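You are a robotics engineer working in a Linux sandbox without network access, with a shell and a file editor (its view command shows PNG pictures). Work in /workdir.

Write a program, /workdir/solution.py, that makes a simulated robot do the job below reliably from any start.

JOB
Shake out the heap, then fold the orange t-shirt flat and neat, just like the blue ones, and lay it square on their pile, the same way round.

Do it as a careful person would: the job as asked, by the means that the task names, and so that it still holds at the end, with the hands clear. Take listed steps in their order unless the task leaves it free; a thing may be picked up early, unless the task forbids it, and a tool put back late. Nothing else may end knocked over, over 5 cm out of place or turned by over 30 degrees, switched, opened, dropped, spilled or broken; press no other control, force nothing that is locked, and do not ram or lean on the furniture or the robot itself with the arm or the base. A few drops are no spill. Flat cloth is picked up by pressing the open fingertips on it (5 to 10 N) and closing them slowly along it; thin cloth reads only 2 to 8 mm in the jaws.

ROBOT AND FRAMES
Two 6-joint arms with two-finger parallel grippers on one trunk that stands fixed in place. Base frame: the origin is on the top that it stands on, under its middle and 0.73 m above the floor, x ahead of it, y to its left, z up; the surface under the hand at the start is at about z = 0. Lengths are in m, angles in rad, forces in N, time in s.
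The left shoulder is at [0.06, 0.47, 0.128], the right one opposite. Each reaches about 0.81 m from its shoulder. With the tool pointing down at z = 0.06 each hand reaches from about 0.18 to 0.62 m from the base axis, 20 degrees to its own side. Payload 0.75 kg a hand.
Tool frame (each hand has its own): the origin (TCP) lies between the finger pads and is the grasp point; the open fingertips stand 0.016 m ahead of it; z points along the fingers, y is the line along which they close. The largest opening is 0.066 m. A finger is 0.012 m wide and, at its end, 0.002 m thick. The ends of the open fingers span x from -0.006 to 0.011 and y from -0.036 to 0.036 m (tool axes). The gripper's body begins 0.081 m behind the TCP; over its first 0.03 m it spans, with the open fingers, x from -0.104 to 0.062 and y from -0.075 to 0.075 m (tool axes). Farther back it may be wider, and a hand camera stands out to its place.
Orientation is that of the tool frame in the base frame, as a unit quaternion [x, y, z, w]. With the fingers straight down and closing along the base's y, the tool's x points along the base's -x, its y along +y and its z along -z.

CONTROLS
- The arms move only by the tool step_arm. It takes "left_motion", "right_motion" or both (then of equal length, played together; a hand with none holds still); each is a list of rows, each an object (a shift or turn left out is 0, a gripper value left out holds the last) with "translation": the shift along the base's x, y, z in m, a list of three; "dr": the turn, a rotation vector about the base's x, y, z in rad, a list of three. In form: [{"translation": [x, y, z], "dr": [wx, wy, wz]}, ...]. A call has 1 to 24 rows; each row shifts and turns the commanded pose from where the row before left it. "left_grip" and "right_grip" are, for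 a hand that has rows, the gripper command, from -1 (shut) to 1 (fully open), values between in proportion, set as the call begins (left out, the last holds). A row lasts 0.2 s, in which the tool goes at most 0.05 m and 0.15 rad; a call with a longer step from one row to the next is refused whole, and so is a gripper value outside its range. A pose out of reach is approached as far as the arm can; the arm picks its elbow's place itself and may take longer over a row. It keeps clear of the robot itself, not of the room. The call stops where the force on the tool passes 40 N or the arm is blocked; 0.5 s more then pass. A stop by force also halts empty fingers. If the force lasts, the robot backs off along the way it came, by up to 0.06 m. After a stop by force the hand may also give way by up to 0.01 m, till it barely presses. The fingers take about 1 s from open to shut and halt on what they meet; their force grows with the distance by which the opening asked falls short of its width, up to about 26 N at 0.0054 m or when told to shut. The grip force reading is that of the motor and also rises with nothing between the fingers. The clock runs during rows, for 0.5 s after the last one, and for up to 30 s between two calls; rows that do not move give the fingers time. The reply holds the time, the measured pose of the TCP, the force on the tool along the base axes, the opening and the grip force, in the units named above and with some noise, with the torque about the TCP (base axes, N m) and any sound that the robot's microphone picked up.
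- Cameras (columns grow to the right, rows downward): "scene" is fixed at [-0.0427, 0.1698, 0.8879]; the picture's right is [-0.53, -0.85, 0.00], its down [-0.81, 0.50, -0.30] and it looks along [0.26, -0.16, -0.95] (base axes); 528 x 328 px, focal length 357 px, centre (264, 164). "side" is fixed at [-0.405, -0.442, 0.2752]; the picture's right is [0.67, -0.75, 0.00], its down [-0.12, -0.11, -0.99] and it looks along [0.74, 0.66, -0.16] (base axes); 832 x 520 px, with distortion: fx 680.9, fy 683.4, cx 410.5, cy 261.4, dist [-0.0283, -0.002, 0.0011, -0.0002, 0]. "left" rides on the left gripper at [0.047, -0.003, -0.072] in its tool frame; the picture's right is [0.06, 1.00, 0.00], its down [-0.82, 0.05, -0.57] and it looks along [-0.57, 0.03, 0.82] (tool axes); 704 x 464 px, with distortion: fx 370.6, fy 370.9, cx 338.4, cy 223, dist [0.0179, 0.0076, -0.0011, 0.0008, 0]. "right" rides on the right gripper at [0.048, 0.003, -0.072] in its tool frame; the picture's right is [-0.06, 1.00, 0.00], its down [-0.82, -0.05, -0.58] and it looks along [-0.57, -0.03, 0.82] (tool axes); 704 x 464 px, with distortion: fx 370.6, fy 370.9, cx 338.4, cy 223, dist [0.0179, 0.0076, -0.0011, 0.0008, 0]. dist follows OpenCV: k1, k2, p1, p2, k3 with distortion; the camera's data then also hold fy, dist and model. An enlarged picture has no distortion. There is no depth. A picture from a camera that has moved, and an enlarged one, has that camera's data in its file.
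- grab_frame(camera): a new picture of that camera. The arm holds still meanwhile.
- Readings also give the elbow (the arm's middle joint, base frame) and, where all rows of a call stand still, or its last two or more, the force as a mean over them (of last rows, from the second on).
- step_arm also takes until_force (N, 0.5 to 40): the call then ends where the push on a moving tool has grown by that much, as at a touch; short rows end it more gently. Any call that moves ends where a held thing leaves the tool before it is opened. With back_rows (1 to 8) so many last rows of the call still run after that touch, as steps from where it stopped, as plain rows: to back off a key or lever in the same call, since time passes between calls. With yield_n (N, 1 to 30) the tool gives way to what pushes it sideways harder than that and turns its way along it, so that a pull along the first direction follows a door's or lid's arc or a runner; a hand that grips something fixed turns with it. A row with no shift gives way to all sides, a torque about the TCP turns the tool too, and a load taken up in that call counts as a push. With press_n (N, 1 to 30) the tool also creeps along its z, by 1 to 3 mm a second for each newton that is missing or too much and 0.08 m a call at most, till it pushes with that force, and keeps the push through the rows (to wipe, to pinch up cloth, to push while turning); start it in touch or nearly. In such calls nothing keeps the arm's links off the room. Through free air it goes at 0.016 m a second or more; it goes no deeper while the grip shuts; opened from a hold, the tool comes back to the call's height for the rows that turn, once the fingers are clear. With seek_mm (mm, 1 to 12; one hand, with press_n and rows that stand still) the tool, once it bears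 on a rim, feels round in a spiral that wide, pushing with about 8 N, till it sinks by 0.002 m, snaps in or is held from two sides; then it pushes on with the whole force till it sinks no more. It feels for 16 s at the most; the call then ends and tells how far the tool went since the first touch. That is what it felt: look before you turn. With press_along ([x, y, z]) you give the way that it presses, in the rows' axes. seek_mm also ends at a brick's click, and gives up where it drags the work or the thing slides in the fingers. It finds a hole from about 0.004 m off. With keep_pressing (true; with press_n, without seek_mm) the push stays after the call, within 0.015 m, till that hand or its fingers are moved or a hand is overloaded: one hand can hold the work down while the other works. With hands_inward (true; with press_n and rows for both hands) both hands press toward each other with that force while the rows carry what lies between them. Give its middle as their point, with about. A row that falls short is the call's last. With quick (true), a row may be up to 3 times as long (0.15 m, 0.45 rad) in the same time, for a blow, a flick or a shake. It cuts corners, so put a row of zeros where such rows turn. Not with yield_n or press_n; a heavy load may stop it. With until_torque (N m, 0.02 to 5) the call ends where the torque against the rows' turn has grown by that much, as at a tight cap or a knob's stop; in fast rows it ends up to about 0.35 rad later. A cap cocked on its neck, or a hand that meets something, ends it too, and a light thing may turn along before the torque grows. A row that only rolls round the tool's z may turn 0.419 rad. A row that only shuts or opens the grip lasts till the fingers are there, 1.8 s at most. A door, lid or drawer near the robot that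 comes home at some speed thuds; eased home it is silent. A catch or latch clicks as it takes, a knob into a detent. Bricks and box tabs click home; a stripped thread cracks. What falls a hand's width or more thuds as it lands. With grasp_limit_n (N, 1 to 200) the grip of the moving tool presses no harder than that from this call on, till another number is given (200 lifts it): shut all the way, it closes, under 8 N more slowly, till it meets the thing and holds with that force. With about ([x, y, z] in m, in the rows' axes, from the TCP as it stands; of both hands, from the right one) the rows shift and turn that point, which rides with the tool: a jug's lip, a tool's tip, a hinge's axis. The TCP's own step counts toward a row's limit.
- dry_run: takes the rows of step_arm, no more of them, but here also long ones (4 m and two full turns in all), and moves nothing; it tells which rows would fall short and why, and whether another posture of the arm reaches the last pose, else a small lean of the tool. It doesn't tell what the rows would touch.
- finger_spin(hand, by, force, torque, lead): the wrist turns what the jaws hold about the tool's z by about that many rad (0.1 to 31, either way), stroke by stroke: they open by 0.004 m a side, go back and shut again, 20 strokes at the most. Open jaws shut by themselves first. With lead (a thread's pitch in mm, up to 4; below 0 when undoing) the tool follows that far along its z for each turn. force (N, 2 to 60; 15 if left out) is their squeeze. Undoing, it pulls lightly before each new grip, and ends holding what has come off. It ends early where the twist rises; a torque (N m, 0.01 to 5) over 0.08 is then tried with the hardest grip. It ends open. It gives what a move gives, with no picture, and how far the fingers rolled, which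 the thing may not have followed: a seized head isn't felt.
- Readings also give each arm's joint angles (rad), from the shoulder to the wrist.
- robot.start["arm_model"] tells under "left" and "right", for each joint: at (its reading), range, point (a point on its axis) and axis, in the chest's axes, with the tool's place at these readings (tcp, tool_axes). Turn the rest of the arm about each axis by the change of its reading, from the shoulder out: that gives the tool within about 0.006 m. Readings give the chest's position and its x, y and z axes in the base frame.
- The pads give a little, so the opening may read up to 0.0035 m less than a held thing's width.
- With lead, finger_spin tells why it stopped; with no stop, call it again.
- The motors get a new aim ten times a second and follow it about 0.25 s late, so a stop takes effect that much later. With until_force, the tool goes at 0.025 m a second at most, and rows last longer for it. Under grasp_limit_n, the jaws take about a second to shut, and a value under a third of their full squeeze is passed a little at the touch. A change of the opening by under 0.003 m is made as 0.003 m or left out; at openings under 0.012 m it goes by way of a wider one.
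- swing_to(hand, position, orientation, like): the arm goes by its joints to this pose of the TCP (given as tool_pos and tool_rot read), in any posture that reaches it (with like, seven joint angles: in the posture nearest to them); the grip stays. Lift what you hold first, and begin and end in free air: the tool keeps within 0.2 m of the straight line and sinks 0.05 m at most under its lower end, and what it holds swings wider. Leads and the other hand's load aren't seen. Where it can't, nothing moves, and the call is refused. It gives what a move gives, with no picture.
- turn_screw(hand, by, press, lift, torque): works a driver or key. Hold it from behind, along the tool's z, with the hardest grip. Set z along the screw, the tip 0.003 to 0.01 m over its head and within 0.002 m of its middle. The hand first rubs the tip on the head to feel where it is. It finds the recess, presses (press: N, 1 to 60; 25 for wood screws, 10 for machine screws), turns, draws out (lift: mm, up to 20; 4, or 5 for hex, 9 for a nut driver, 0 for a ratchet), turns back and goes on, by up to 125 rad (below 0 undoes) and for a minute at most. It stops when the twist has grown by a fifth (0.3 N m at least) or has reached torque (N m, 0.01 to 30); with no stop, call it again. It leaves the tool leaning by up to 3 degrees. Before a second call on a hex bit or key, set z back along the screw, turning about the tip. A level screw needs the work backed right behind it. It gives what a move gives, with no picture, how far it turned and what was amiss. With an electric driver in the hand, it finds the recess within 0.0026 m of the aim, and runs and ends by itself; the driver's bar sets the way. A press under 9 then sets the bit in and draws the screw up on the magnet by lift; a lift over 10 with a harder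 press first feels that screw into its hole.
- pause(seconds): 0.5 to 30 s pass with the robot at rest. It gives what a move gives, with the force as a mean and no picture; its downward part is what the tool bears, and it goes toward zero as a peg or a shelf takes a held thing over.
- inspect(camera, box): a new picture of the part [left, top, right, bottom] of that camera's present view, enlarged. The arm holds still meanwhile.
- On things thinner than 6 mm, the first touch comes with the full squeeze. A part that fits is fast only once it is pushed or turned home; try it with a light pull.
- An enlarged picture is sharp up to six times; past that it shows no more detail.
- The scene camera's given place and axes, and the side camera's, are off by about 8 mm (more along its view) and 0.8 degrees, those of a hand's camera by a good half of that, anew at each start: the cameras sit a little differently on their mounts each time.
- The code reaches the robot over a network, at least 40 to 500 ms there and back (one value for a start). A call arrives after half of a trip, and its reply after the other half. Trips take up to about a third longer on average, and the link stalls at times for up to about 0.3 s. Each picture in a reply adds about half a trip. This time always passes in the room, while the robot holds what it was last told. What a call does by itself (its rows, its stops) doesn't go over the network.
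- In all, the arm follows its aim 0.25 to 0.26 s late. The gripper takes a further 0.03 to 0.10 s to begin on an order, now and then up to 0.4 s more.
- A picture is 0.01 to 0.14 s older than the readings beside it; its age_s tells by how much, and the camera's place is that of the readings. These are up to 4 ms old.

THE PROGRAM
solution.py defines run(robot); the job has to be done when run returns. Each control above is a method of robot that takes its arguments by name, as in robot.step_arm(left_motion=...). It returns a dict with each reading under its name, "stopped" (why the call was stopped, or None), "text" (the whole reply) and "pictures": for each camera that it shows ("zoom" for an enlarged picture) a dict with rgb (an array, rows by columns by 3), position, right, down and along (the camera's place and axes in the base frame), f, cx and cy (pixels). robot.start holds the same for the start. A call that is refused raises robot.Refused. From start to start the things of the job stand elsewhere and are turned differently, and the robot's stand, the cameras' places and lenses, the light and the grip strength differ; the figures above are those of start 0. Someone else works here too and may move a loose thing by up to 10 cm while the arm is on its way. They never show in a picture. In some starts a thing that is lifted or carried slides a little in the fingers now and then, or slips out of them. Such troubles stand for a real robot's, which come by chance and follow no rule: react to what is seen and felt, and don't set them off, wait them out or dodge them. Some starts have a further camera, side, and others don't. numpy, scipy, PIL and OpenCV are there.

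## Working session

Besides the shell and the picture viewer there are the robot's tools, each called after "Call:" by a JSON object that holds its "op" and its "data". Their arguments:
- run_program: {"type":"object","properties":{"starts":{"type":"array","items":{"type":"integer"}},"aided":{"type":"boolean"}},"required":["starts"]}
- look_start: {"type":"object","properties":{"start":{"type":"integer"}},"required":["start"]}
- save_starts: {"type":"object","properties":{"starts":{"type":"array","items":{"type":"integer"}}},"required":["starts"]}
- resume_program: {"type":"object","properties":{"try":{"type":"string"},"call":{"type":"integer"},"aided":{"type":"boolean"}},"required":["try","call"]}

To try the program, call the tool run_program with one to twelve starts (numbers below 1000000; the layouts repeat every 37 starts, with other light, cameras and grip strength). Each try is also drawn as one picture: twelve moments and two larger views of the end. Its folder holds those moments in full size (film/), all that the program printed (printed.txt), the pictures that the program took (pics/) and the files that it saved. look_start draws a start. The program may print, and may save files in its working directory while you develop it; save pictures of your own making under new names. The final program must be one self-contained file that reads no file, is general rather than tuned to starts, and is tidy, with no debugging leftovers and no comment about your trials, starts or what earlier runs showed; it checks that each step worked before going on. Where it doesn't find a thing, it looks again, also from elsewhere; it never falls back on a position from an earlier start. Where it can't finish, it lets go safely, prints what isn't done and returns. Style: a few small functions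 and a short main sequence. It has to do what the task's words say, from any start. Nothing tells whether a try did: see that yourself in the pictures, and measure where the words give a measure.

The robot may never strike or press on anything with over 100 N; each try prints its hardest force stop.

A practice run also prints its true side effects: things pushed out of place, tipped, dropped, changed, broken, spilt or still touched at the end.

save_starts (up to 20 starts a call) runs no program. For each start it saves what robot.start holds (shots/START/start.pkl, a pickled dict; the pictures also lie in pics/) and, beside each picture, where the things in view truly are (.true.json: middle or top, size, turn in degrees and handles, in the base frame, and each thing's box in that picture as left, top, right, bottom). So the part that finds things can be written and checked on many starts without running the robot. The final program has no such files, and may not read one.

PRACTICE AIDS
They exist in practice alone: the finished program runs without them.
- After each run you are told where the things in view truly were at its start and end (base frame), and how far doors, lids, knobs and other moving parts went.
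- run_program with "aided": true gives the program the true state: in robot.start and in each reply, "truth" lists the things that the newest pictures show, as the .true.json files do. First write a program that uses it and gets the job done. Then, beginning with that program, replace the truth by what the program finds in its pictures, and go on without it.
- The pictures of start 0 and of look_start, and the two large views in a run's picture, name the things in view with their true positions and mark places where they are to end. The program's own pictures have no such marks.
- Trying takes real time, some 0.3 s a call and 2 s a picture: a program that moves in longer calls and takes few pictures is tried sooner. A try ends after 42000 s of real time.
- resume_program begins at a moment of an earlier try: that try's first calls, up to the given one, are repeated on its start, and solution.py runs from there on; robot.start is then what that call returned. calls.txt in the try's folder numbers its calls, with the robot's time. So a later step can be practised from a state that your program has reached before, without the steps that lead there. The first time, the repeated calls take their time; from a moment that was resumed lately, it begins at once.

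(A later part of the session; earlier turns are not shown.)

```bash
cd /workdir && cat dev/job.py
```

```text
"""Shake out the orange t-shirt, fold it like the blue ones and lay it on their pile."""
from collections import namedtuple

import cv2
import numpy as np
from numpy.linalg import norm
from scipy import ndimage
from scipy.spatial.transform import Rotation

HANDS = ("left", "right")
OTHER = {"left": "right", "right": "left"}
SIDE = {"left": 1.0, "right": -1.0}
SHOULDER = {h: np.array([0.06, 0.47 * SIDE[h], 0.128]) for h in HANDS}
LIMB, WRIST_REACH, WRIST_BEND, HAND_LENGTH, TIP, FULL_GAP = 0.303, 0.57, 2.0, 0.216, 0.016, 0.066

# Pictures are resampled onto this map of the table.
CELL = 0.002
GRID = np.stack(np.meshgrid(np.arange(0.9, -0.2, -CELL), np.arange(0.6, -0.5, -CELL), indexing="ij"), -1)

# The flat shirt, as (across, toward the hem) from its middle.
HALF_LENGTH, RUN_UP = 0.236, 0.34
HALF = np.array([(0.03, -0.222), (0.058, -0.236), (0.16, -0.191), (0.268, -0.128), (0.215, -0.031),
                 (0.173, -0.041), (0.173, 0.236)])
OUTLINE = np.vstack([HALF, HALF[::-1] * (-1, 1)])
HOLDS = np.array([(0.16, 0.22), (0.246, -0.122)])  # hem corner, sleeve tip


class Setback(Exception):
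    """A step did not work out."""


def note(*a): pass


def require(condition, complaint):
    if not condition:
        raise Setback(complaint)


# ---------------------------------------------------------------- geometry

def at(xy, z):
    return np.array([xy[0], xy[1], z])


def direction(v):
    return np.arctan2(v[1], v[0])


def heading(angle):
    return np.stack([np.cos(angle), np.sin(angle)], -1)


def turned(points, angle):
    return points[..., :1] * heading(angle) + points[..., 1:] * heading(angle + np.pi / 2)


def reach(hand, xy):
    return norm(xy - SHOULDER[hand][:2], axis=-1)


def along(polygon, step):
    return np.vstack([np.linspace(p, q, 1 + int(norm(q - p) / step), endpoint=False)
                      for p, q in zip(polygon, np.roll(polygon, -1, 0))])


class Site(namedtuple("Site", "middle angle hem_hand")):
    """A shirt lying crosswise before the robot, its hem toward one hand."""

    def point(self, away, toward_hem):
        return self.middle + turned(np.array([away, toward_hem * SIDE[self.hem_hand]]), self.angle)

    def local(self, xy):
        return turned(xy - self.middle, -self.angle) * (1, SIDE[self.hem_hand])

    def distance(self):
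        return np.sum(self.middle * heading(self.angle), -1)

    def yaw(self, hand):
        return self.angle - SIDE[hand] * np.pi / 2

    def holds(self):
        return zip((self.hem_hand, OTHER[self.hem_hand]), HOLDS)


# ---------------------------------------------------------------- pictures

def cells(points):
    return np.rint((GRID[0, 0] - points) / CELL).astype(np.int32)


def sample(field, points):
    i = np.clip(cells(points), 0, np.array(field.shape) - 1)
    return field[i[..., 0], i[..., 1]]


def filled(polygon):
    return cv2.fillPoly(np.zeros(GRID.shape[:2], np.uint8), [cells(polygon)[:, ::-1].copy()], 1) > 0


def depth_in(mask):
    """Distance from the mask's edge, positive inside."""
    inside, outside = (cv2.distanceTransform(m.astype(np.uint8), cv2.DIST_L2, 5).clip(0.5, 999) for m in (mask, ~mask))
    return (inside - outside) * CELL


def grown(mask, by):
    return depth_in(mask) > -by


def largest(mask):
    labels, count = ndimage.label(ndimage.binary_opening(mask, iterations=2))
    return ndimage.binary_fill_holes(labels == 1 + np.argmax(np.bincount(labels.ravel(), minlength=2)[1:]))


def project(pic, points):
    d = points - pic["position"]
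    depth = np.maximum(d @ pic["along"], 1e-3)
    x, y = d @ pic["right"] / depth, d @ pic["down"] / depth
    k1, k2 = pic.get("dist", (0, 0))[:2]
    r = np.minimum(x * x + y * y, 4)
    k = 1 + r * (k1 + r * k2)
    return np.stack([pic["cx"] + pic["f"] * x * k, pic["cy"] + pic.get("fy", pic["f"]) * y * k], -1)


def top_view(pic, z=0.005, rows=None):
    """The picture (or its first rows) as a map of the plane at height z; black where it shows nothing."""
    uv = project(pic, np.dstack([GRID, np.full(GRID.shape[:2], z)])).astype(np.float32) - 0.5
    return cv2.remap(np.maximum(pic["rgb"][:rows], 1), uv[..., 0], uv[..., 1], cv2.INTER_LINEAR)


def channels(view):
    return cv2.GaussianBlur(view.astype(np.float32), (0, 0), 0.7).transpose(2, 0, 1)


def orange(view):
    r, g, b = channels(view)
    return (r > 0.98 * g) & (r > 1.7 * b) & (r > 35)


def shows_print(view, cloth):
    r, g, b = channels(view)
    return np.sum((g > 0.72 * r) & (g > 1.5 * b) & grown(cloth, -0.01)) * CELL ** 2 > 2e-4


def free_table(view, cloth):
    """The plain surface that the cloth lies on."""
    log = np.log(view.astype(np.float32) + 12)
    slope = np.max([ndimage.gaussian_gradient_magnitude(log[..., c], 1.5) for c in range(3)], 0)
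    plain = ((slope < 0.03) | grown(cloth, 0.022)) & view.any(2)
    labels, _ = ndimage.label(ndimage.binary_opening(plain, iterations=4))
    return grown(grown(labels == np.bincount(labels[cloth]).argmax(), 0.012), -0.006)


# ---------------------------------------------------------------- the shirt's outline
# A fit is (x, y, turn, fold normal, fold distance): the flat shirt, folded over along at most one line.

MAP_MIDDLE = GRID.mean((0, 1))
PATTERN = depth_in(filled(OUTLINE + MAP_MIDDLE))
RIM = along(OUTLINE, 0.03)


def past_fold(fit, q):
    normal = heading(fit[..., 3:4])
    return q[..., :1] * normal[..., :1] + q[..., 1:] * normal[..., 1:] - fit[..., None, 4:], normal


def placed(fit, q):
    d, normal = past_fold(fit, q)
    return turned(q - 2 * np.maximum(d, 0) * normal, fit[..., 2:3]) + fit[..., None, :2]


def fit_depth(fit, points):
    q = turned(points - fit[..., None, :2], -fit[..., 2:3])
    d, normal = past_fold(fit, q)
    layers = sample(PATTERN, q + MAP_MIDDLE), sample(PATTERN, q - 2 * d * normal + MAP_MIDDLE)
    return np.minimum(-d[..., 0], np.maximum(*layers))


def search(cost, seeds, spread, breadth=300, rounds=50):
    """Minimise cost by shrinking random steps from the best of the seeds."""
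    rng, costs = np.random.default_rng(0), cost(seeds)
    for keep, scale in zip(np.geomspace(breadth, 6, rounds).astype(int), np.geomspace(1, 0.05, rounds)):
        seeds, costs = seeds[np.argsort(costs)[:keep]], np.sort(costs)[:keep]
        trials = seeds + rng.normal(size=(max(3, breadth // keep), *seeds.shape)) * spread * scale
        trials, costs = np.vstack([seeds[None], trials]), np.vstack([costs, cost(trials)])
        seeds, costs = trials[costs.argmin(0), np.arange(len(seeds))], costs.min(0)
    return seeds[costs.argmin()], costs.min()


def misfit(*distances):
    return sum(np.log1p((d / 0.008) ** 2).mean(-1) for d in distances)


def edge_points(mask, hidden):
    edge = GRID[mask & ~ndimage.binary_erosion(mask) & ~grown(hidden & ~mask, 0.006)]
    require(len(edge) > 50, "too little of the cloth's edge is in view")
    return np.random.default_rng(0).permutation(edge)[:130]


def fit_shirt(cloth, hidden, site=None, fold=1.0):
    """The best fit to the cloth's silhouette; given a site, that of a shirt lying about there, its near side folded at fold."""
    edge, outside = edge_points(cloth, hidden), np.maximum(-depth_in(cloth | hidden), 0)

    def cost(fit):
        return misfit(fit_depth(fit, edge), sample(outside, placed(fit, RIM)))
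    if site:
        flip = np.pi * (site.hem_hand == "right")
        guess = [*site.middle, site.angle + flip, np.pi - flip, fold]
        return search(cost, np.tile(guess, (60, 1)), [0.02, 0.02, 0.08, 0.06, 0.012], 60)
    seeds = np.random.default_rng(0).uniform([-0.04, -0.04, 0, 0, 0], [0.04, 0.04, 2 * np.pi, 2 * np.pi, 0.55], (9000, 5))
    seeds[:, 4] **= 2
    seeds[:, :2] += GRID[cloth].mean(0) - placed(seeds, 0.75 * RIM).mean(1)
    return search(cost, seeds, [0.02, 0.02, 0.15, 0.2, 0.025], 600)


def site_of(fit):
    return Site(fit[:2], np.arctan(np.tan(fit[2])), "left" if np.cos(fit[2]) > 0 else "right")


# ---------------------------------------------------------------- the table

class Table:
    """What the scene camera shows of the table, with the hands out of the way."""

    def __init__(self, robot):
        self.robot = robot
        view = self.view()
        heap = largest(orange(view) & (GRID[..., 0] > -0.03))
        require(heap.sum() * CELL ** 2 > 0.004, "the orange shirt is not in view")
        self.clutter = grown(orange(view) & ~grown(heap, 0.016), 0.004)
        self.seen = depth_in(view.any(2))
        self.free = free_table(view, heap)
        self.room = np.min([depth_in(self.free | (self.seen < 0.012)), norm(GRID, axis=2) - 0.05,
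                            *(reach(h, GRID) - 0.11 for h in HANDS)], 0)
        self.shaking_site = self.best_site(self.lacks_to_shake, "left")
        self.sites = {h: self.best_site(self.lacks_to_fold, h) for h in HANDS}

    def view(self):
        return top_view(self.robot.grab_frame(camera="scene")["pictures"]["scene"])

    def look(self):
        view = self.view()
        cloth = largest(orange(view) & ~self.clutter)
        require(cloth.sum() * CELL ** 2 > 0.003, "the orange shirt is not in view")
        return cloth, view

    def best_site(self, lacks, hem_hand):
        def cost(p):
            return np.sum(np.maximum(list(lacks(Site(p[..., :2], p[..., 2], hem_hand))), 0) ** 2, 0) + 1e-3 * p[..., 2] ** 2
        seeds = np.random.default_rng(0).uniform([0.1, -0.2, -0.8], [0.4, 0.2, 0.8], (2000, 3))
        p, c = search(cost, seeds, [0.01, 0.01, 0.05], 40, 20)
        note("site", hem_hand, p.round(3), round(c * 1000, 1))
        return Site(p[:2], p[2], hem_hand)

    def cramped(self, site, outline, ends):
        """By how much a shirt laid at the site lacks room or view, and the hands that lay it lack room or reach."""
        for q in outline:
            yield from (0.3 * (0.03 - sample(field, site.point(*q))) for field in (self.room, self.seen))
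        for hand, (a, b) in ends:
            end = site.point(a, b)
            yield from (4 * (0.2 - reach(hand, end)), 4 * (0.15 - norm(end, axis=-1)), 0.4 * (0.05 - end[..., 0]),
                        0.5 * (reach(hand, site.point(RUN_UP, b)) - 0.66))

    def lacks_to_shake(self, site):
        yield from self.cramped(site, along(np.array([(-0.13, -0.27), (0.19, -0.1), (0.19, 0.1), (-0.13, 0.27)]), 0.06),
                                [("left", (-0.11, 0.24)), ("right", (-0.11, -0.24))])
        yield from (9 * (0.18 - site.distance()), 0.2 * (site.distance() - 0.22))
        for hand in HANDS:
            sleeve = site.point(0.18, -0.03 * SIDE[hand])
            yield from (2 * (0.04 - sample(self.room, sleeve)), 2 * (reach(hand, sleeve) - 0.66))

    def lacks_to_fold(self, site):
        yield from self.cramped(site, RIM[RIM[:, 0] > -0.18][::2], [(h, (0.02 - a, b)) for h, (a, b) in site.holds()])
        yield from (0.02 - sample(self.room, site.point(a, b)) for a in (-0.11, 0.11) for b in np.linspace(-0.23, 0.23, 14))
        for hand, q in site.holds():
            yield from (4 * (0.035 - sample(self.room, site.point(*q))), reach(hand, site.point(*q)) - 0.56)
        yield from (3 * (reach(site.hem_hand, site.point(0, -0.19)) - 0.69), 3 * (reach("left", site.middle) - 0.55),
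                    9 * (0.2 - site.distance()))

    def can_pinch(self, hand, xy):
        return (sample(self.room, xy) > 0.005) & (abs(reach(hand, xy) - 0.435) < 0.265) & (norm(xy, axis=-1) > 0.11)


# ---------------------------------------------------------------- the arms

def lean_needed(hand, tip):
    """The least outward lean of the fingers with which the arm gets their tips there."""
    leans = np.linspace(0, 2, 201)
    out = reach(hand, tip[:2]) - HAND_LENGTH * np.sin(leans)
    up = tip[2] - SHOULDER[hand][2] + HAND_LENGTH * np.cos(leans)
    span = np.hypot(out, up)
    bend = np.pi - leans - np.arctan2(out, up) - np.arccos(np.minimum(span / (2 * LIMB), 1))
    return leans[np.argmin(np.maximum(span - WRIST_REACH, 0) + np.maximum(bend - WRIST_BEND, 0))]


class Arms:
    """Both arms, moved by the places of their fingertips."""

    def __init__(self, robot):
        self.robot, self.now = robot, robot.start
        self.aim = {h: self.measured(h) for h in HANDS}
        self.offset = {h: np.zeros(2) for h in HANDS}  # from the scene camera's map to each hand's own

    def measured(self, hand):
        return np.array(self.now[hand + "_tool_pos"]), Rotation.from_quat(self.now[hand + "_tool_rot"])

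    def tip(self, hand):
        p, r = self.measured(hand)
        return p + r.apply([0, 0, TIP]) - at(self.offset[hand], 0)

    def holds(self, hand):
        return 0.0004 < self.now[hand + "_finger_gap"] < 0.035 and self.now[hand + "_gripper_force"] > 3

    def pose(self, hand, xy, z, yaw=None, tilt=(0, 0)):
        """Fingertips at (xy, z), closing across the heading yaw and pointing down, or toward tilt by its length."""
        tip = at(xy + self.offset[hand], z)
        arm = tip - SHOULDER[hand]
        x, y = tilt + lean_needed(hand, tip) * heading(direction(arm))
        r = Rotation.from_rotvec([y, -x, 0]) * Rotation.from_euler("ZY", [direction(arm) if yaw is None else yaw, np.pi])
        return tip - r.apply([0, 0, TIP]), r

    def withdrawn(self, hand, by):
        p, r = self.aim[hand]
        return p - r.apply([0, 0, by]), r

    def parked(self, hand):
        return self.pose(hand, (0.29, 0.42 * SIDE[hand]), 0.18)

    def call(self, rows, gap, **options):
        grips = {} if gap is None else {h + "_grip": 2 * gap / FULL_GAP - 1 for h in rows}
        self.now = self.robot.step_arm(**{h + "_motion": r for h, r in rows.items()}, **grips, **options)
        strayed = False
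        for h in rows:
            (p, r), (aim, turn) = self.measured(h), self.aim[h]
            for row in rows[h]:
                aim, turn = aim + row["translation"], Rotation.from_rotvec(row["dr"]) * turn
            if "press_n" in options:
                aim[2] = p[2] - 0.006
            strayed |= norm(aim - p) > 0.05
            lost = self.now["stopped"] or norm(aim - p) > 0.03 or (r * turn.inv()).magnitude() > 0.1
            self.aim[h] = (p, r) if lost else (p + np.clip(aim - p, -0.008, 0.008), turn)
        require(not self.now["stopped"] and not strayed, self.now["stopped"] or "an arm fell short of its aim")

    def go(self, paths, gap=None, step=0.049, **options):
        """Lead each hand through its list of poses, the hands keeping time with each other."""
        rows, last = {h: [] for h in paths}, dict(self.aim)
        for i in range(max(map(len, paths.values()))):
            goal = {h: path[min(i, len(path) - 1)] for h, path in paths.items()}
            legs = {h: (p - last[h][0], (r * last[h][1].inv()).as_rotvec()) for h, (p, r) in goal.items()}
            n = 1 + int(max(max(norm(d) / step, norm(w) / max(0.147, 3 * step)) for d, w in legs.values()))
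            for h, (d, w) in legs.items():
                rows[h] += [{"translation": (d / n).tolist(), "dr": (w / n).tolist()}] * n
            last = goal
        if step > 0.05:
            options["quick"] = True
        for i in range(0, max(map(len, rows.values())), 24):
            self.call({h: r[i:i + 24] for h, r in rows.items()}, gap, **options)

    def carry(self, paths, **options):
        self.go(paths, **options)
        require(all(map(self.holds, paths)), "the cloth slipped from the fingers")

    def let_go(self, hands=HANDS, gap=0.035):
        self.go({h: [self.withdrawn(h, 0.001), self.withdrawn(h, 0.002), self.withdrawn(h, max(0, 0.1 - self.tip(h)[2])), self.parked(h)]
                 for h in hands}, gap, 0.09)

    def sight(self, hand, xy, cloth, z):
        """Match the hand camera's view of the cloth near xy with the map, and so correct that hand's offset."""
        pic = self.robot.grab_frame(camera=hand)["pictures"][hand]
        above_fingers = int(project(pic, self.tip(hand) + at(self.offset[hand], 0))[1] - 0.11 * pic["f"])
        found = orange(top_view(pic, z))
        known = (found | grown(top_view(pic, z, above_fingers).any(2), -0.003)) & (norm(GRID - xy - self.offset[hand], axis=2) < 0.09)
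        steps = np.arange(-0.04, 0.041, CELL)
        shifts = np.stack(np.meshgrid(steps, steps), -1).reshape(-1, 2)
        wrong = (sample(cloth, GRID[known][::3] - shifts[:, None]) != found[known][::3]).mean(1)
        best = np.argmin(wrong + 30 * np.sum((shifts - self.offset[hand]) ** 2, 1))
        note("sight", hand, xy.round(3), shifts[best].round(3), round(wrong[best], 3))
        require(wrong[best] < 0.2 and found[known].mean() > 0.05, "the cloth is not where it was seen")
        self.offset[hand] = shifts[best]

    def pinch(self, spots, cloth=None, gap=0.036, z=0.0):
        """Press the open fingertips on each hand's (place, yaw) and close them; True if all hold cloth."""
        def above(height):
            return {h: [self.pose(h, xy, z + height, yaw if reach(h, xy) < 0.59 else None)] for h, (xy, yaw) in spots.items()}
        self.go({h: above(0.12)[h] + above(0.07)[h] for h in spots}, gap, 0.07)
        for h in spots if cloth is not None else ():
            self.sight(h, spots[h][0], cloth, z + 0.005)
        press = dict(press_n=5, press_along=[0, 0, -1])
        self.go({h: above(0.025)[h] + 5 * above(0.01)[h] for h in spots}, keep_pressing=True, **press)
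        self.go({h: [self.withdrawn(h, 0.0004 * i) for i in range(1, 3 + int(gap / 0.013))] for h in spots}, 0)
        return all(map(self.holds, spots))


# ---------------------------------------------------------------- spreading

def far_tip(table, cloth, hand, origin):
    """A spot just inside that end of the cloth which is farthest from origin."""
    points = GRID[cloth]
    points = points[table.can_pinch(hand, points)]
    require(len(points), "the shirt is out of reach")
    tip = points[norm(points - origin, axis=1).argmax()]
    inward = points[norm(points - tip, axis=1) < 0.05].mean(0) - tip
    return tip + 0.016 * heading(direction(inward))


def trail(arms, hand, x, length):
    """Let the shirt hang from one hand and draw it out on the table toward that hand's side."""
    y = min(length - 0.33, 0.06)
    way = (-0.08, 0.3), (y, length + 0.03), (y - 0.05, length - 0.05), (-0.2, 0.15), (0.2 - length if length < 0.5 else -0.33, 0.13)
    arms.carry({hand: [arms.pose(hand, (x + 0.04 * (y < -0.3), -y * SIDE[hand]), z) for y, z in way]}, step=0.07)


def take_far_tip(arms, table, hand, origin):
    for _ in range(3):
        cloth, _ = table.look()
        spot = far_tip(table, cloth, hand, origin)
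        note("tip", spot)
        require(norm(spot - arms.tip(OTHER[hand])[:2]) > 0.25, "the shirt hangs bunched up")
        if arms.pinch({hand: (spot, None)}, cloth, 0.04):
            return
        arms.let_go([hand])
    raise Setback("the end of the shirt could not be picked up")


def lean_back(xy):
    """A tilt that keeps the wrist out in front while the fingertips come close to the robot."""
    return np.clip((xy[0] - 0.1) / HAND_LENGTH, -0.45, 0), 0


def shake_and_lay(arms, ends, far_end, angle):
    """Shake the shirt and draw it onto the table against the heading angle, from far_end to the hands' ends."""
    away = heading(angle)
    drops = {h: (far_end - ends[h]) @ away for h in HANDS}

    def hanging(h, ahead, above):
        return at(ends[h] + (drops[h] + ahead) * away, drops[h] + above)

    def lead(way, step):
        arms.carry({h: [arms.pose(h, p[:2], p[2], angle - SIDE[h] * np.pi / 2, lean_back(p)) for p in way(h)] for h in HANDS}, step=step)
    run_up = max(a for a in np.arange(-0.2, 0.11, 0.01) if a == -0.2 or all(norm(hanging(h, a, 0.04) - SHOULDER[h]) < 0.75 for h in HANDS))
    lead(lambda h: [hanging(h, run_up - 0.16, 0.06)], 0.07)
    lead(lambda h: [hanging(h, run_up - 0.09 - 0.08 * (i % 2), 0.09 - 0.05 * (i % 2)) for i in range(5)], 0.13)
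    lead(lambda h: [hanging(h, run_up, 0.04), hanging(h, run_up, 0.02), at(ends[h] + 0.05 * away, 0.06), at(ends[h], 0.03)], 0.049)


def put_down(arms):
    middle = (arms.tip("left") + arms.tip("right")) / 2
    arms.go({h: [(arms.aim[h][0] + at(0.05 * (middle - arms.tip(h)), -0.018), arms.aim[h][1])] for h in HANDS})
    arms.let_go()


def shake_out(arms, table, cloth):
    """Go hand over hand to two far ends of the shirt, shake it between them and lay it down."""
    site = table.shaking_site
    x = np.clip(site.middle[0] - 0.02, 0.17, 0.21)
    spot = GRID.reshape(-1, 2)[np.argmax(depth_in(cloth) * table.can_pinch("right", GRID))]
    heights = (0.05, 0) if cloth.sum() * CELL ** 2 < 0.04 else (0, 0)
    require(any(arms.pinch({"right": (spot, None)}, gap=0.04, z=z) for z in heights), "the heap could not be picked up")
    trail(arms, "right", x, 0.38)
    arms.let_go(["right"])
    take_far_tip(arms, table, "right", (x, -0.4))
    trail(arms, "right", x, 0.53)
    take_far_tip(arms, table, "left", (x, -0.4))
    apart = arms.tip("right") - arms.tip("left")
    span = min(0.52, norm(apart[:2]) + 0.45 * apart[2])
    note("span", round(span, 3))
    shake_and_lay(arms, {h: site.point(-0.11, SIDE[h] * span / 2) for h in HANDS}, site.point(0.24, 0), site.angle)
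    put_down(arms)


def open_side(table, cloth, fit, sides=(1, -1)):
    """Spots for both hands, first the hem corner and then the sleeve tip of the side that lies most open, or None."""
    depth, points, choices = depth_in(cloth), GRID[cloth], []
    for holds in (HOLDS * (s, 1) for s in sides):
        d, normal = past_fold(fit, holds)
        doubled = np.sum(abs(d[:, 0]) * (sample(PATTERN, holds - 2 * d * normal + MAP_MIDDLE) > -0.01))
        buried = sum(abs(sample(depth, placed(fit, RIM[norm(RIM - q, axis=1) < 0.06]))).mean() for q in holds)
        for hands in (HANDS, HANDS[::-1]):
            misses = [norm(points - p, axis=1) + 2 * abs(depth[cloth] - 0.013) + ~table.can_pinch(h, points)
                      for h, p in zip(hands, placed(fit, holds))]
            spots = points[np.argmin(misses, 1)]
            flaw = doubled + buried + np.min(misses, 1).sum() + 0.3 * max(0, max(map(reach, hands, spots)) - 0.55)
            note("side", hands[0], np.round([doubled, buried, flaw], 3), np.round(spots, 3).tolist())
            if flaw < 0.2 and norm(spots[0] - spots[1]) > 0.26:
                choices.append((flaw, {h: (p, direction(q - p)) for h, p, q in zip(hands, spots, spots[::-1])}))
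    return min(choices, key=lambda c: c[0])[1] if choices else None


def take_side(arms, table, site=None, fold=1.0):
    """Pinch the hem corner and sleeve of one side (given a site, the far one). Returns the hem's hand and the fit."""
    for _ in range(3):
        cloth, _ = table.look()
        if cloth.sum() * CELL ** 2 < 0.07:
            break
        fit, cost = fit_shirt(cloth, ~table.free, site, fold)
        note("fit", fit.round(3).tolist(), round(cost, 2), "area", round(cloth.sum() * CELL ** 2, 3))
        cloth = cloth | (fit_depth(fit, GRID) > 0) & (table.seen < 0.006)
        spots = open_side(table, cloth, fit, [SIDE[site.hem_hand]] if site else (1, -1))
        if cost > 1.7 or not spots:
            break
        if arms.pinch(spots, cloth):
            return next(iter(spots)), fit
        arms.let_go()
    return None, None


def lay_sideways(arms, table, site):
    """Lay the shirt, held by one side, at the site. Returns where it lies, and whether flat on its front."""
    holds = np.array([site.point(0.02 - a, b) for a, b in HOLDS])
    squeeze = min(1, (norm(arms.tip("left") - arms.tip("right")) + 0.005) / norm(holds[0] - holds[1]))
    ends = {h: holds.mean(0) + squeeze * (p - holds.mean(0)) for (h, _), p in zip(site.holds(), holds)}
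    for slant in (0.13, 0.25):
        shake_and_lay(arms, ends, site.point(0.265, -0.128), site.angle - slant * SIDE[site.hem_hand])
        cloth, view = table.look()
        hidden = ~table.free | (view.max(2) < 0.6 * np.median(view[table.free & ~cloth]))
        fit, cost = fit_shirt(cloth, grown(hidden, 0.006) | (site.local(GRID)[..., 0] < -0.1), site)
        short = -sample(depth_in(cloth | grown(hidden, 0.006)), placed(fit, RIM[(RIM[:, 0] > -0.08) & (RIM[:, 0] < 0.2)])).min()
        note("laid", fit.round(3).tolist(), round(cost, 2), "short", round(short, 3), "print", shows_print(view, cloth), "squeeze", squeeze)
        if shows_print(view, cloth) or cost > 1.3:
            return site_of(fit) if cost < 1.7 else None, False
        if short < 0.022:
            return site_of(fit), True
    return site_of(fit), False


def spread_face_down(arms, table):
    """Get the shirt flat on its front, its near side still in the hands."""
    site = None
    for _ in range(7):
        hem_hand, _ = take_side(arms, table, site)
        if not hem_hand:
            site = shake_out(arms, table, table.look()[0])
            continue
        site, ready = lay_sideways(arms, table, table.sites[hem_hand])
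        if ready:
            return site
        put_down(arms)
    raise Setback("the shirt would not lie flat")


# ---------------------------------------------------------------- folding

def fold_line(b):
    """Half the folded width; a little less toward the hem, so that one pinch there takes both sides along."""
    return 0.102 - 0.042 * b


def fold_side(arms, site, sign, wider=lambda b: 0):
    """Turn the held side of the shirt (the far one if sign is 1) over onto its middle."""
    paths = {}
    for h in HANDS:
        a, b = site.local(arms.tip(h)[:2])
        line = fold_line(b) + wider(b)
        flap = max(0.035, abs(a) - line + (0.02 if sign < 0 else 0))
        note("flap", h, np.round([a, b, line, flap], 3))
        paths[h] = []
        for t in np.linspace(0, np.pi, 6)[1:]:
            xy = site.point(sign * (line + (flap - 0.015) * np.cos(t)), b)
            tilt = sign * max(0.19 * t, sign * lean_back(xy)[0]) * heading(site.angle)
            paths[h].append(arms.pose(h, xy, 0.016 + 0.6 * flap * np.sin(t), site.yaw(h), tilt))
    arms.carry(paths, step=0.045)
    arms.let_go()


def fold_sides(arms, table, site):
    fold_side(arms, site, -1)
    hem_hand, fit = take_side(arms, table, site, fold_line(0))
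    require(hem_hand, "the far side of the shirt could not be picked up")
    site = site_of(fit)
    fold_side(arms, site, 1, lambda b: 0.7 * (fold_line(b) - (fit[4] - b * np.sin(fit[3])) / abs(np.cos(fit[3]))))
    return site


def fold_in_half(arms, table, site):
    hand, (cloth, _) = site.hem_hand, table.look()
    strip = site.local(GRID[cloth])
    hem = strip[strip[:, 1] > HALF_LENGTH - 0.05, 0].mean()
    require(arms.pinch({hand: (site.point(hem, HALF_LENGTH - 0.02), site.yaw(hand))}, cloth, FULL_GAP), "the hem could not be picked up")
    arms.carry({hand: [arms.pose(hand, site.point(hem, 0.022 + 0.194 * np.cos(t)), 0.022 + 0.13 * np.sin(t), site.yaw(hand))
                       for t in np.linspace(0, np.pi, 9)[1:]]})
    arms.let_go([hand], FULL_GAP)


def main(robot):
    arms = Arms(robot)
    arms.go({h: [arms.pose(h, (0.3, 0.52 * SIDE[h]), 0.24)] for h in HANDS})
    table = Table(robot)
    for _ in range(2):
        try:
            site = fold_sides(arms, table, spread_face_down(arms, table))
            fold_in_half(arms, table, site)
            table.look()
            return
        except Setback as e:
            note("SETBACK", e)
            arms.let_go()
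```

```bash
cd /workdir && cat solution.py && cat dev/spy.py dev/resume.py && ls dev runs | head -100
```

```text
import sys; sys.path.insert(0,'/workdir/dev')
from job import *
from resume import resumed
def f(robot,arms,table):
    site = fold_sides(arms, table, spread_face_down(arms, table))
    fold_in_half(arms, table, site); robot.note(site)
    table.look()
run=resumed(f,'008_start0')
"""Development wrapper: logs each call to log.txt instead of printing."""
import time, json, numpy as np
class Spy:
    def __init__(s, robot, limit=1e9):
        s.limit=limit
        s.r=robot; s.start=robot.start; s.Refused=robot.Refused; s.f=open('log.txt','w',buffering=1); s.n=0; s.t0=time.time(); s.truth=None; s.last=robot.start
        s.see(robot.start)
    def see(s,r):
        for t in r.get('truth') or []:
            if 'orange' in t['name']:
                s.truth=t; s.note('   TRUTH',json.dumps({k:t[k] for k in t if k not in('name','box')}))
    def note(s,*a): print(*a,file=s.f)
    def __getattr__(s,name):
        fn=getattr(s.r,name)
        def w(**k):
            if s.last['time_s']-s.start['time_s']>s.limit and name=='step_arm': raise TimeoutError
            r=fn(**k); s.n+=1
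            d={a:(len(b) if a.endswith('motion') else (round(b,2) if isinstance(b,float) else b)) for a,b in k.items() if a!='press_along'}
            m=f"{s.n} {name} {' '.join(f'{a}={b}' for a,b in d.items())} w={time.time()-s.t0:.0f}".replace('_motion','')
            if 'left_tool_pos' in r:
                s.last=r; m+=f" t={r['time_s']}"
                for h in ('left','right'):
                    if h+'_motion' in k: m+=f" {h[0].upper()}{r[h+'_tool_pos']} F{r[h+'_ft_force']} g={r[h+'_finger_gap']}"
                x=[l for l in r['text'].split('\n') if not l.startswith(('left_','right_','chest','time_s','stops so')) and 'joints allow' not in l]
                if x: m+=' !! '+' | '.join(x)[:260]
            s.note(m); s.see(r); return r
        return w
import glob, traceback, viz, job
from spy import Spy
def resumed(fn, run):
    def go(robot):
        robot=Spy(robot); job.note=robot.note
        try:
            view=job.Table.view; job.Table.view=lambda s: job.top_view(viz.load(f'/workdir/runs/{run}/pics/002_scene.png'))
            table=job.Table(robot); job.Table.view=view
            fn(robot,job.Arms(robot),table)
        except Exception: robot.note('EXC',traceback.format_exc()[-500:]); print('EXC')
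    return go
dev:
__pycache__
brief.py
core.py
fake.py
fits.py
job.py
resume.py
shape.py
spy.py
strip.py
viz.py

runs:
003_start22
004_start22
005_start0
005_start12
005_start16
005_start26
005_start3
005_start5
006_start12
006_start15
006_start22
006_start3
006_start6
006_start9
007_start0
007_start12
007_start15
007_start19
007_start22
007_start24
007_start3
007_start31
007_start4
007_start5
007_start6
007_start9
008_start0
008_start12
008_start15
008_start19
008_start22
008_start24
008_start3
008_start4
008_start6
008_start9
```

```bash
cd /workdir && cat dev/fake.py dev/viz.py dev/fits.py dev/brief.py dev/strip.py; python3 dev/fake.py 22l; tail -25 /tmp/fake.log | cut -c1-200
```

```text
"""Kinematic stand-in with a scripted cloth, only to catch coding errors before a slow run."""
import pickle, json, sys, os, numpy as np, cv2, time
sys.path.insert(0,'/workdir/dev')
from scipy.spatial.transform import Rotation as R
import job, viz
from job import *
def ik(h,p,r):
    w=np.array(p)-r.apply([0,0,0.2])-SHOULDER[h]; b=np.arctan2(w[1],w[0]); d=norm(w)
    f=np.arctan2(np.hypot(*w[:2]),w[2])+np.arccos(min(1,d/0.606)); z=(R.from_euler('ZY',[b,f]).inv()*r).apply([0,0,1])
    return d,np.arccos(z[2]),np.arctan2(z[1],z[0]),np.hypot(*w[:2])
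class Fake:
    class Refused(Exception): pass
    def __init__(s,n):
        s.start=pickle.load(open(f'/workdir/shots/{n}/start.pkl','rb')); s.s=dict(s.start); s.s['text']=''; s.warn=[]; s.trace={h:[] for h in HANDS}
        v=top_view(viz.load(f'/workdir/runs/007_start{n}/pics/002_scene.png')); s.cloth=largest(orange(v)&(GRID[...,0]>-0.03))
        s.bg=cv2.inpaint(v,grown(s.cloth,0.03).astype('u1'),5,cv2.INPAINT_NS); s.bg[~grown(v.any(2),-0.004)]=110; s.v=v
    def step_arm(s,**k):
        s.s=dict(s.s); m=3 if k.get('quick') else 1; ns=set()
        for h in HANDS:
            rows=k.get(h+'_motion')
            if rows is None: assert h+'_grip' not in k; continue
            assert 1<=len(rows)<=24; ns.add(len(rows)); json.dumps(k)
            for r in rows:
                d,w=np.array(r.get('translation',[0,0,0])),np.array(r.get('dr',[0,0,0.]))
                assert norm(d)<=0.05*m and norm(w)<=0.15*m,(d,w)
                p=s.s[h+'_tool_pos']=(s.s[h+'_tool_pos']+d).round(5).tolist(); rot=R.from_rotvec(w)*R.from_quat(s.s[h+'_tool_rot']); s.s[h+'_tool_rot']=rot.as_quat().tolist()
                dd,pitch,roll,rad=ik(h,p,rot); s.trace[h].append(p)
                if not(0.15<dd<0.597 and 0.15<pitch<2.15 and abs(roll)<1.7 and rad>0.04): s.warn.append((s.s['time_s'],h[0],np.round([dd,pitch,roll,rad],2).tolist(),np.round(p,2).tolist()))
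            if h+'_grip' in k:
                assert -1<=k[h+'_grip']<=1; s.s[h+'_finger_gap']=max(0.003,(k[h+'_grip']+1)*0.033); s.s[h+'_gripper_force']=26 if k[h+'_grip']==-1 else 0
        assert len(ns)==1; s.s['time_s']=round(s.s['time_s']+0.75+0.2*ns.pop(),1); return s.s
    def grab_frame(s,camera):
        p=dict(s.start['pictures'][camera])
        if camera in HANDS:
            r=R.from_quat(s.s[camera+'_tool_rot'])*R.from_quat(s.start[camera+'_tool_rot']).inv()
            p['position']=s.s[camera+'_tool_pos']+r.apply(p['position']-s.start[camera+'_tool_pos'])
            for a in('right','down','along'): p[a]=r.apply(p[a])
        H,W=p['rgb'].shape[:2]; u,v=np.meshgrid(np.arange(W)+.5,np.arange(H)+.5)
        d=((u-p['cx'])/p['f'])[...,None]*p['right']+((v-p['cy'])/p['f'])[...,None]*p['down']+p['along']
        P=(p['position']+d*((0.005-p['position'][2])/np.minimum(d[...,2:],-1e-3)))[...,:2]-((0.012,-0.008) if camera in HANDS else 0)
        t=s.bg.copy(); t[s.cloth]=(200,100,50); c=((GRID[0,0]-P)/CELL).astype('f4')
        p['rgb']=cv2.remap(t,c[...,1],c[...,0],cv2.INTER_LINEAR,borderMode=cv2.BORDER_REPLICATE); return {'pictures':{camera:p}}
def after(name,fn):
    f=getattr(job,name)
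    def w(*a,**k): r=f(*a,**k); fn(*a,**k); return r
    setattr(job,name,w)
def flat(site,rho): 
    th=site.angle+(0 if site.hem_hand=='left' else np.pi); return fit_depth(np.array([*site.middle,th,np.pi if site.hem_hand=='left' else 0,rho]),GRID)>0
def trailed(arms,h,middle,length): arms.robot.cloth=norm((GRID-(middle,-0.08))/(0.07,0.43*length),axis=2)<1
def laid(arms,ends,far,angle):
    fr=sys._getframe(2)
    if fr.f_code.co_name=='lay_sideways': arms.robot.cloth=flat(fr.f_locals['site'],0.3); return
    H,S=np.array([0.158,0.218]),np.array([-0.25,-0.12]); hh=HANDS[arms.robot.variant]; a,b=arms.tip(hh)[:2],arms.tip(OTHER[hh])[:2]
    if hh=='right': H,S=H*(-1,1),S*(-1,1)
    th=direction(b-a)-direction(S-H); n=heading(direction(S-H)+np.pi/2); n*=np.sign(n[1])
    arms.robot.cloth=fit_depth(np.array([*(a-turned(H,th)),th,direction(n),n@H]),GRID)>0; arms.robot.D=arms.robot.cloth
def folded(arms,site,sign,w=0): arms.robot.cloth=flat(site,0.1)&((GRID-site.middle)@heading(site.angle)<(0.1 if sign>0 else 1)); arms.robot.site=site
after('trail',trailed); after('shake_and_lay',laid); after('fold_side',folded)
if __name__=='__main__':
    ims=[];L=[]
    for i,n in enumerate(sys.argv[1:]):
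        log=[]; job.note=lambda *a:log.append(' '.join(map(str,a)))
        f=Fake(int(n.rstrip('lr'))); f.site=Site(np.zeros(2),0,'left'); f.variant=int(n[-1]=='r'); t=time.time(); job.main(f)
        print(n,'t',f.s['time_s'],'cpu',round(time.time()-t),[l for l in log if l.startswith(('SETBACK','site '+HANDS[f.variant]))],len(f.warn),list({w[0]:w for w in f.warn}.values())[:4])
        open('/tmp/fake.log','w').write('\n'.join(log))
        o=f.v[:,:,::-1].copy()
        for m,c in((f.D,(255,0,255)),(flat(f.site,0.3),(0,255,0))): o[m&~ndimage.binary_erosion(m,iterations=2)]=c
        for h,c in zip(HANDS,((255,255,0),(0,255,255))): cv2.polylines(o,[cells(np.array(f.trace[h])[:,:2])[:,::-1].copy()],False,c,1)
        ims.append(o[110:500]);L.append(n)
    viz.sheet(ims,4,'/workdir/pics/m0.png',size=(385,273),labels=L)
import numpy as np, cv2, pickle, json, glob, os
np.set_printoptions(precision=4,suppress=True,linewidth=160)
def project(p,P):
    d=np.asarray(P,float)-p['position']; z=np.maximum(d@p['along'],1e-3); x=d@p['right']/z; y=d@p['down']/z
    if 'dist' in p:
        k1,k2,p1,p2,k3=p['dist']; r=np.minimum(x*x+y*y,4); k=1+r*(k1+r*(k2+r*k3))
        x,y=x*k+2*p1*x*y+p2*(r+2*x*x),y*k+p1*(r+2*y*y)+2*p2*x*y
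    return np.stack([p['cx']+p['f']*x,p['cy']+p.get('fy',p['f'])*y],-1)
def top(p,z=0,x=(0.75,-0.15),y=(0.55,-0.5),res=0.0015):
    X,Y=np.meshgrid(np.arange(x[0],x[1],-res),np.arange(y[0],y[1],-res),indexing='ij')
    uv=project(p,np.stack([X,Y,0*X+z],-1)).astype('f4')-0.5
    return cv2.remap(np.ascontiguousarray(p['rgb'][:,:,::-1]),uv[...,0],uv[...,1],cv2.INTER_LINEAR)
def load(path):
    p={k:(np.array(v) if isinstance(v,list) else v) for k,v in json.load(open(path[:-4]+'.json')).items()}
    p['rgb']=cv2.imread(path)[:,:,::-1].copy(); return p
def sheet(ims,cols,out='pics/m0.png',size=None,labels=None):
    size=size or ims[0].shape[1::-1]
    ims=[cv2.resize(i if i.ndim==3 else cv2.cvtColor(i,cv2.COLOR_GRAY2BGR),size,interpolation=cv2.INTER_AREA) for i in ims]
    for i,l in zip(ims,labels or []): cv2.putText(i,str(l),(4,16),0,0.5,(0,0,0),3); cv2.putText(i,str(l),(4,16),0,0.5,(0,255,255),1)
    ims+= [0*ims[0]]*(-len(ims)%cols)
    cv2.imwrite(out,np.vstack([np.hstack(ims[i:i+cols]) for i in range(0,len(ims),cols)]))
"""fits.py RUNGLOB [width [cols [skip]]]: each look with its logged fit drawn in"""
import sys,re; sys.path.insert(0,'/workdir/dev')
import viz,glob,json
from job import *
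W=int(sys.argv[2]) if len(sys.argv)>2 else 260; cols=int(sys.argv[3]) if len(sys.argv)>3 else 6; skip=int(sys.argv[4]) if len(sys.argv)>4 else 1
ims=[];L=[]
for r in sorted(sum([glob.glob('/workdir/runs/'+g) for g in sys.argv[1].split(',')],[])):
    pics=[p for p in sorted(glob.glob(r+'/pics/*_scene.png'))]; lines=open(r+'/log.txt').readlines()
    k=len(pics)-sum('camera=scene' in l and 'grab' in l for l in lines)-1; c=0
    for l in lines:
        if 'grab_frame camera=scene' in l: k+=1; n=l.split()[0]
        if l.startswith(('fit','laid')):
            c+=1
            if c<=skip: continue
            fit=np.array(json.loads(re.search(r'\[.*?\]',l)[0])); o=top_view(viz.load(pics[k]))[:,:,::-1].copy()
            for q in cells(placed(fit,along(OUTLINE,0.012))): cv2.circle(o,(int(q[1]),int(q[0])),1,(0,255,0),-1)
            ims.append(o[160:480,110:490]); L.append(f"{r.split('start')[1]}#{n} {l.split()[0]} {l.split(']')[1].split()[0]}")
viz.sheet(ims,cols,'/workdir/pics/m0.png',size=(W,W*320//380),labels=L)
import sys,glob,re,json
for r in sorted(glob.glob('/workdir/runs/'+sys.argv[1])):
    out=[]; last=''; n=0; op=None
    for l in open(r+'/log.txt'):
        l=l.strip()
        if l.startswith('r in rows'): break
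        if l.startswith('TRUTH'): op=json.loads(l[6:]).get('lies_open'); continue
        if re.match(r'\d+ [a-z]',l):
            n=l.split()[0]
            if ' t=' in l: last=' '.join(re.findall(r' [wt]=[\d.]+',l))
            if '!!' in l: out.append(f'#{n} !!'+l.split('!!')[1][:110])
            if 'grip=-1.0' in l and re.search(r'g=0\.0( |$)',l): out.append(f'#{n} MISS')
        elif l.startswith(('site','tip','side','span')) and len(sys.argv)<3: pass
        elif l.startswith('sight'):
            v=re.findall(r'-?\d+\.\d*(?:e-?\d+)?',l); out.append(f"{l[6]}({float(v[2])*1000:.0f},{float(v[3])*1000:.0f};{float(v[4])*100:.0f})")
        elif l.startswith(('fit','laid')): out.append(f'#{n} '+re.sub(r'\[.*\] |squeeze.*','',l)+(f' open={op}' if op else ''))
        else: out.append(f'#{n} '+l[:130])
    print(r.split('/')[-1],last,'|',' '.join(out))
import sys; sys.path.insert(0,'/workdir/dev')
from viz import *
# usage: strip.py RUNGLOB cam first last [width]
runs=sorted(glob.glob('runs/'+sys.argv[1])); cam=sys.argv[2]; a,b=int(sys.argv[3]),(int(sys.argv[4]) or None); W=int(sys.argv[5]) if len(sys.argv)>5 else 300
rows=[];labs=[]
for r in runs:
    fs=sorted(f for c in cam.split(',') for f in glob.glob(f'{r}/pics/*_{c}.png'))[a:b]
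    rows.append([(top(load(f),x=(0.65,-0.1),y=(0.52,-0.48)) if ('scene' in f or 'zoom' in f) else cv2.imread(f)) for f in fs]); labs.append([r.split('start')[1]+':'+os.path.basename(f)[:3] for f in fs])
n=int(sys.argv[6]) if len(sys.argv)>6 else max(map(len,rows)); ims=[];L=[]
for r,l in zip(rows,labs):
    k=0 if len(sys.argv)>7 else -len(r)%n
    ims+=r+[np.zeros((9,9,3),'u1')]*k; L+=l+['']*k
sheet(ims,n,size=(W,int(W*(0.75 if 'scene' in cam or 'zoom' in cam else 0.63))),labels=L)
22l t 56.1 cpu 3 ['site left [ 0.212  0.023 -0.   ] 0.0', 'site left [0.209 0.006 0.157] 0.7', 'SETBACK the cloth is not where it was seen', 'SETBACK the cloth is not where it was seen'] 0 []
site left [ 0.212  0.023 -0.   ] 0.0
site left [0.209 0.006 0.157] 0.7
site right [ 0.208  0.012 -0.233] 1.3
tip [0.1969 0.0663]
sight right [0.197 0.066] [ 0.012 -0.008] 0.004
tip [0.1965 0.1304]
sight left [0.196 0.13 ] [ 0.012 -0.008] 0.0
span 0.518
fit [0.167, 0.022, 0.873, 2.268, 0.066] 0.01 area 0.121
side left [0.    0.004 0.069] [[0.114, 0.278], [0.422, 0.128]]
side right [0.    0.004 0.115] [[0.114, 0.226], [0.422, 0.13]]
side left [0.207 0.098 0.394] [[0.308, 0.118], [0.114, -0.246]]
side right [0.207 0.098 0.45 ] [[0.308, 0.118], [0.114, -0.226]]
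sight left [0.114 0.278] [ 0.012 -0.008] 0.0
sight right [0.422 0.128] [ 0.012 -0.006] 0.001
SETBACK the cloth is not where it was seen
fit [0.167, 0.022, 0.873, 2.268, 0.066] 0.01 area 0.121
side left [0.    0.004 0.069] [[0.114, 0.278], [0.422, 0.128]]
side right [0.    0.004 0.115] [[0.114, 0.226], [0.422, 0.13]]
side left [0.207 0.098 0.394] [[0.308, 0.118], [0.114, -0.246]]
side right [0.207 0.098 0.45 ] [[0.308, 0.118], [0.114, -0.226]]
sight left [0.114 0.278] [ 0.012 -0.008] 0.001
sight right [0.422 0.128] [ 0.012 -0.006] 0.001
SETBACK the cloth is not where it was seen
```

Call:
{"op": "resume_program", "data": {"try": "008_start0", "call": 25, "aided": true}}

```text
start 0: the program ran to its end; ended at 135 s after 28 calls; force stops 0; side effects: none; picture: runs/009_start0/film.png
truly, at the start (base frame, m): orange t-shirt middle [0.138, -0.108, 0.036], its own corners (two of the hem, then the upper outer ends) [[0.186, -0.167, 0.002], [0.117, -0.121, 0.002], [0.201, -0.022, 0.001], [0.121, -0.205, 0.001]], the middle of its top edge [0.114, -0.001, 0.001], 17% lying open; folded blue t-shirt middle [0.492, 0.158, 0.043], turned 62.0 degrees; folded blue t-shirt middle [0.481, 0.166, 0.022], turned 59.0 degrees; guest laundry board middle [0.498, 0.161, 0.007], turned 60.0 degrees
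truly, at the end (base frame, m): orange t-shirt middle [0.197, -0.087, 0.016], its own corners (two of the hem, then the upper outer ends) [[0.164, -0.058, 0.048], [0.249, -0.159, 0.031], [0.19, -0.12, 0.022], [0.222, -0.098, 0.004]], the middle of its top edge [0.244, -0.208, 0.002], 27% lying open; folded blue t-shirt middle [0.492, 0.158, 0.043], turned 62.0 degrees; folded blue t-shirt middle [0.481, 0.166, 0.022], turned 59.0 degrees; guest laundry board middle [0.498, 0.161, 0.007], turned 60.0 degrees
truly, parts that move: airer winch crank turns from 0 (shut) to 1440 (open) degrees: 0 at the start, 0 to 0 on the way, 0 at the end
```

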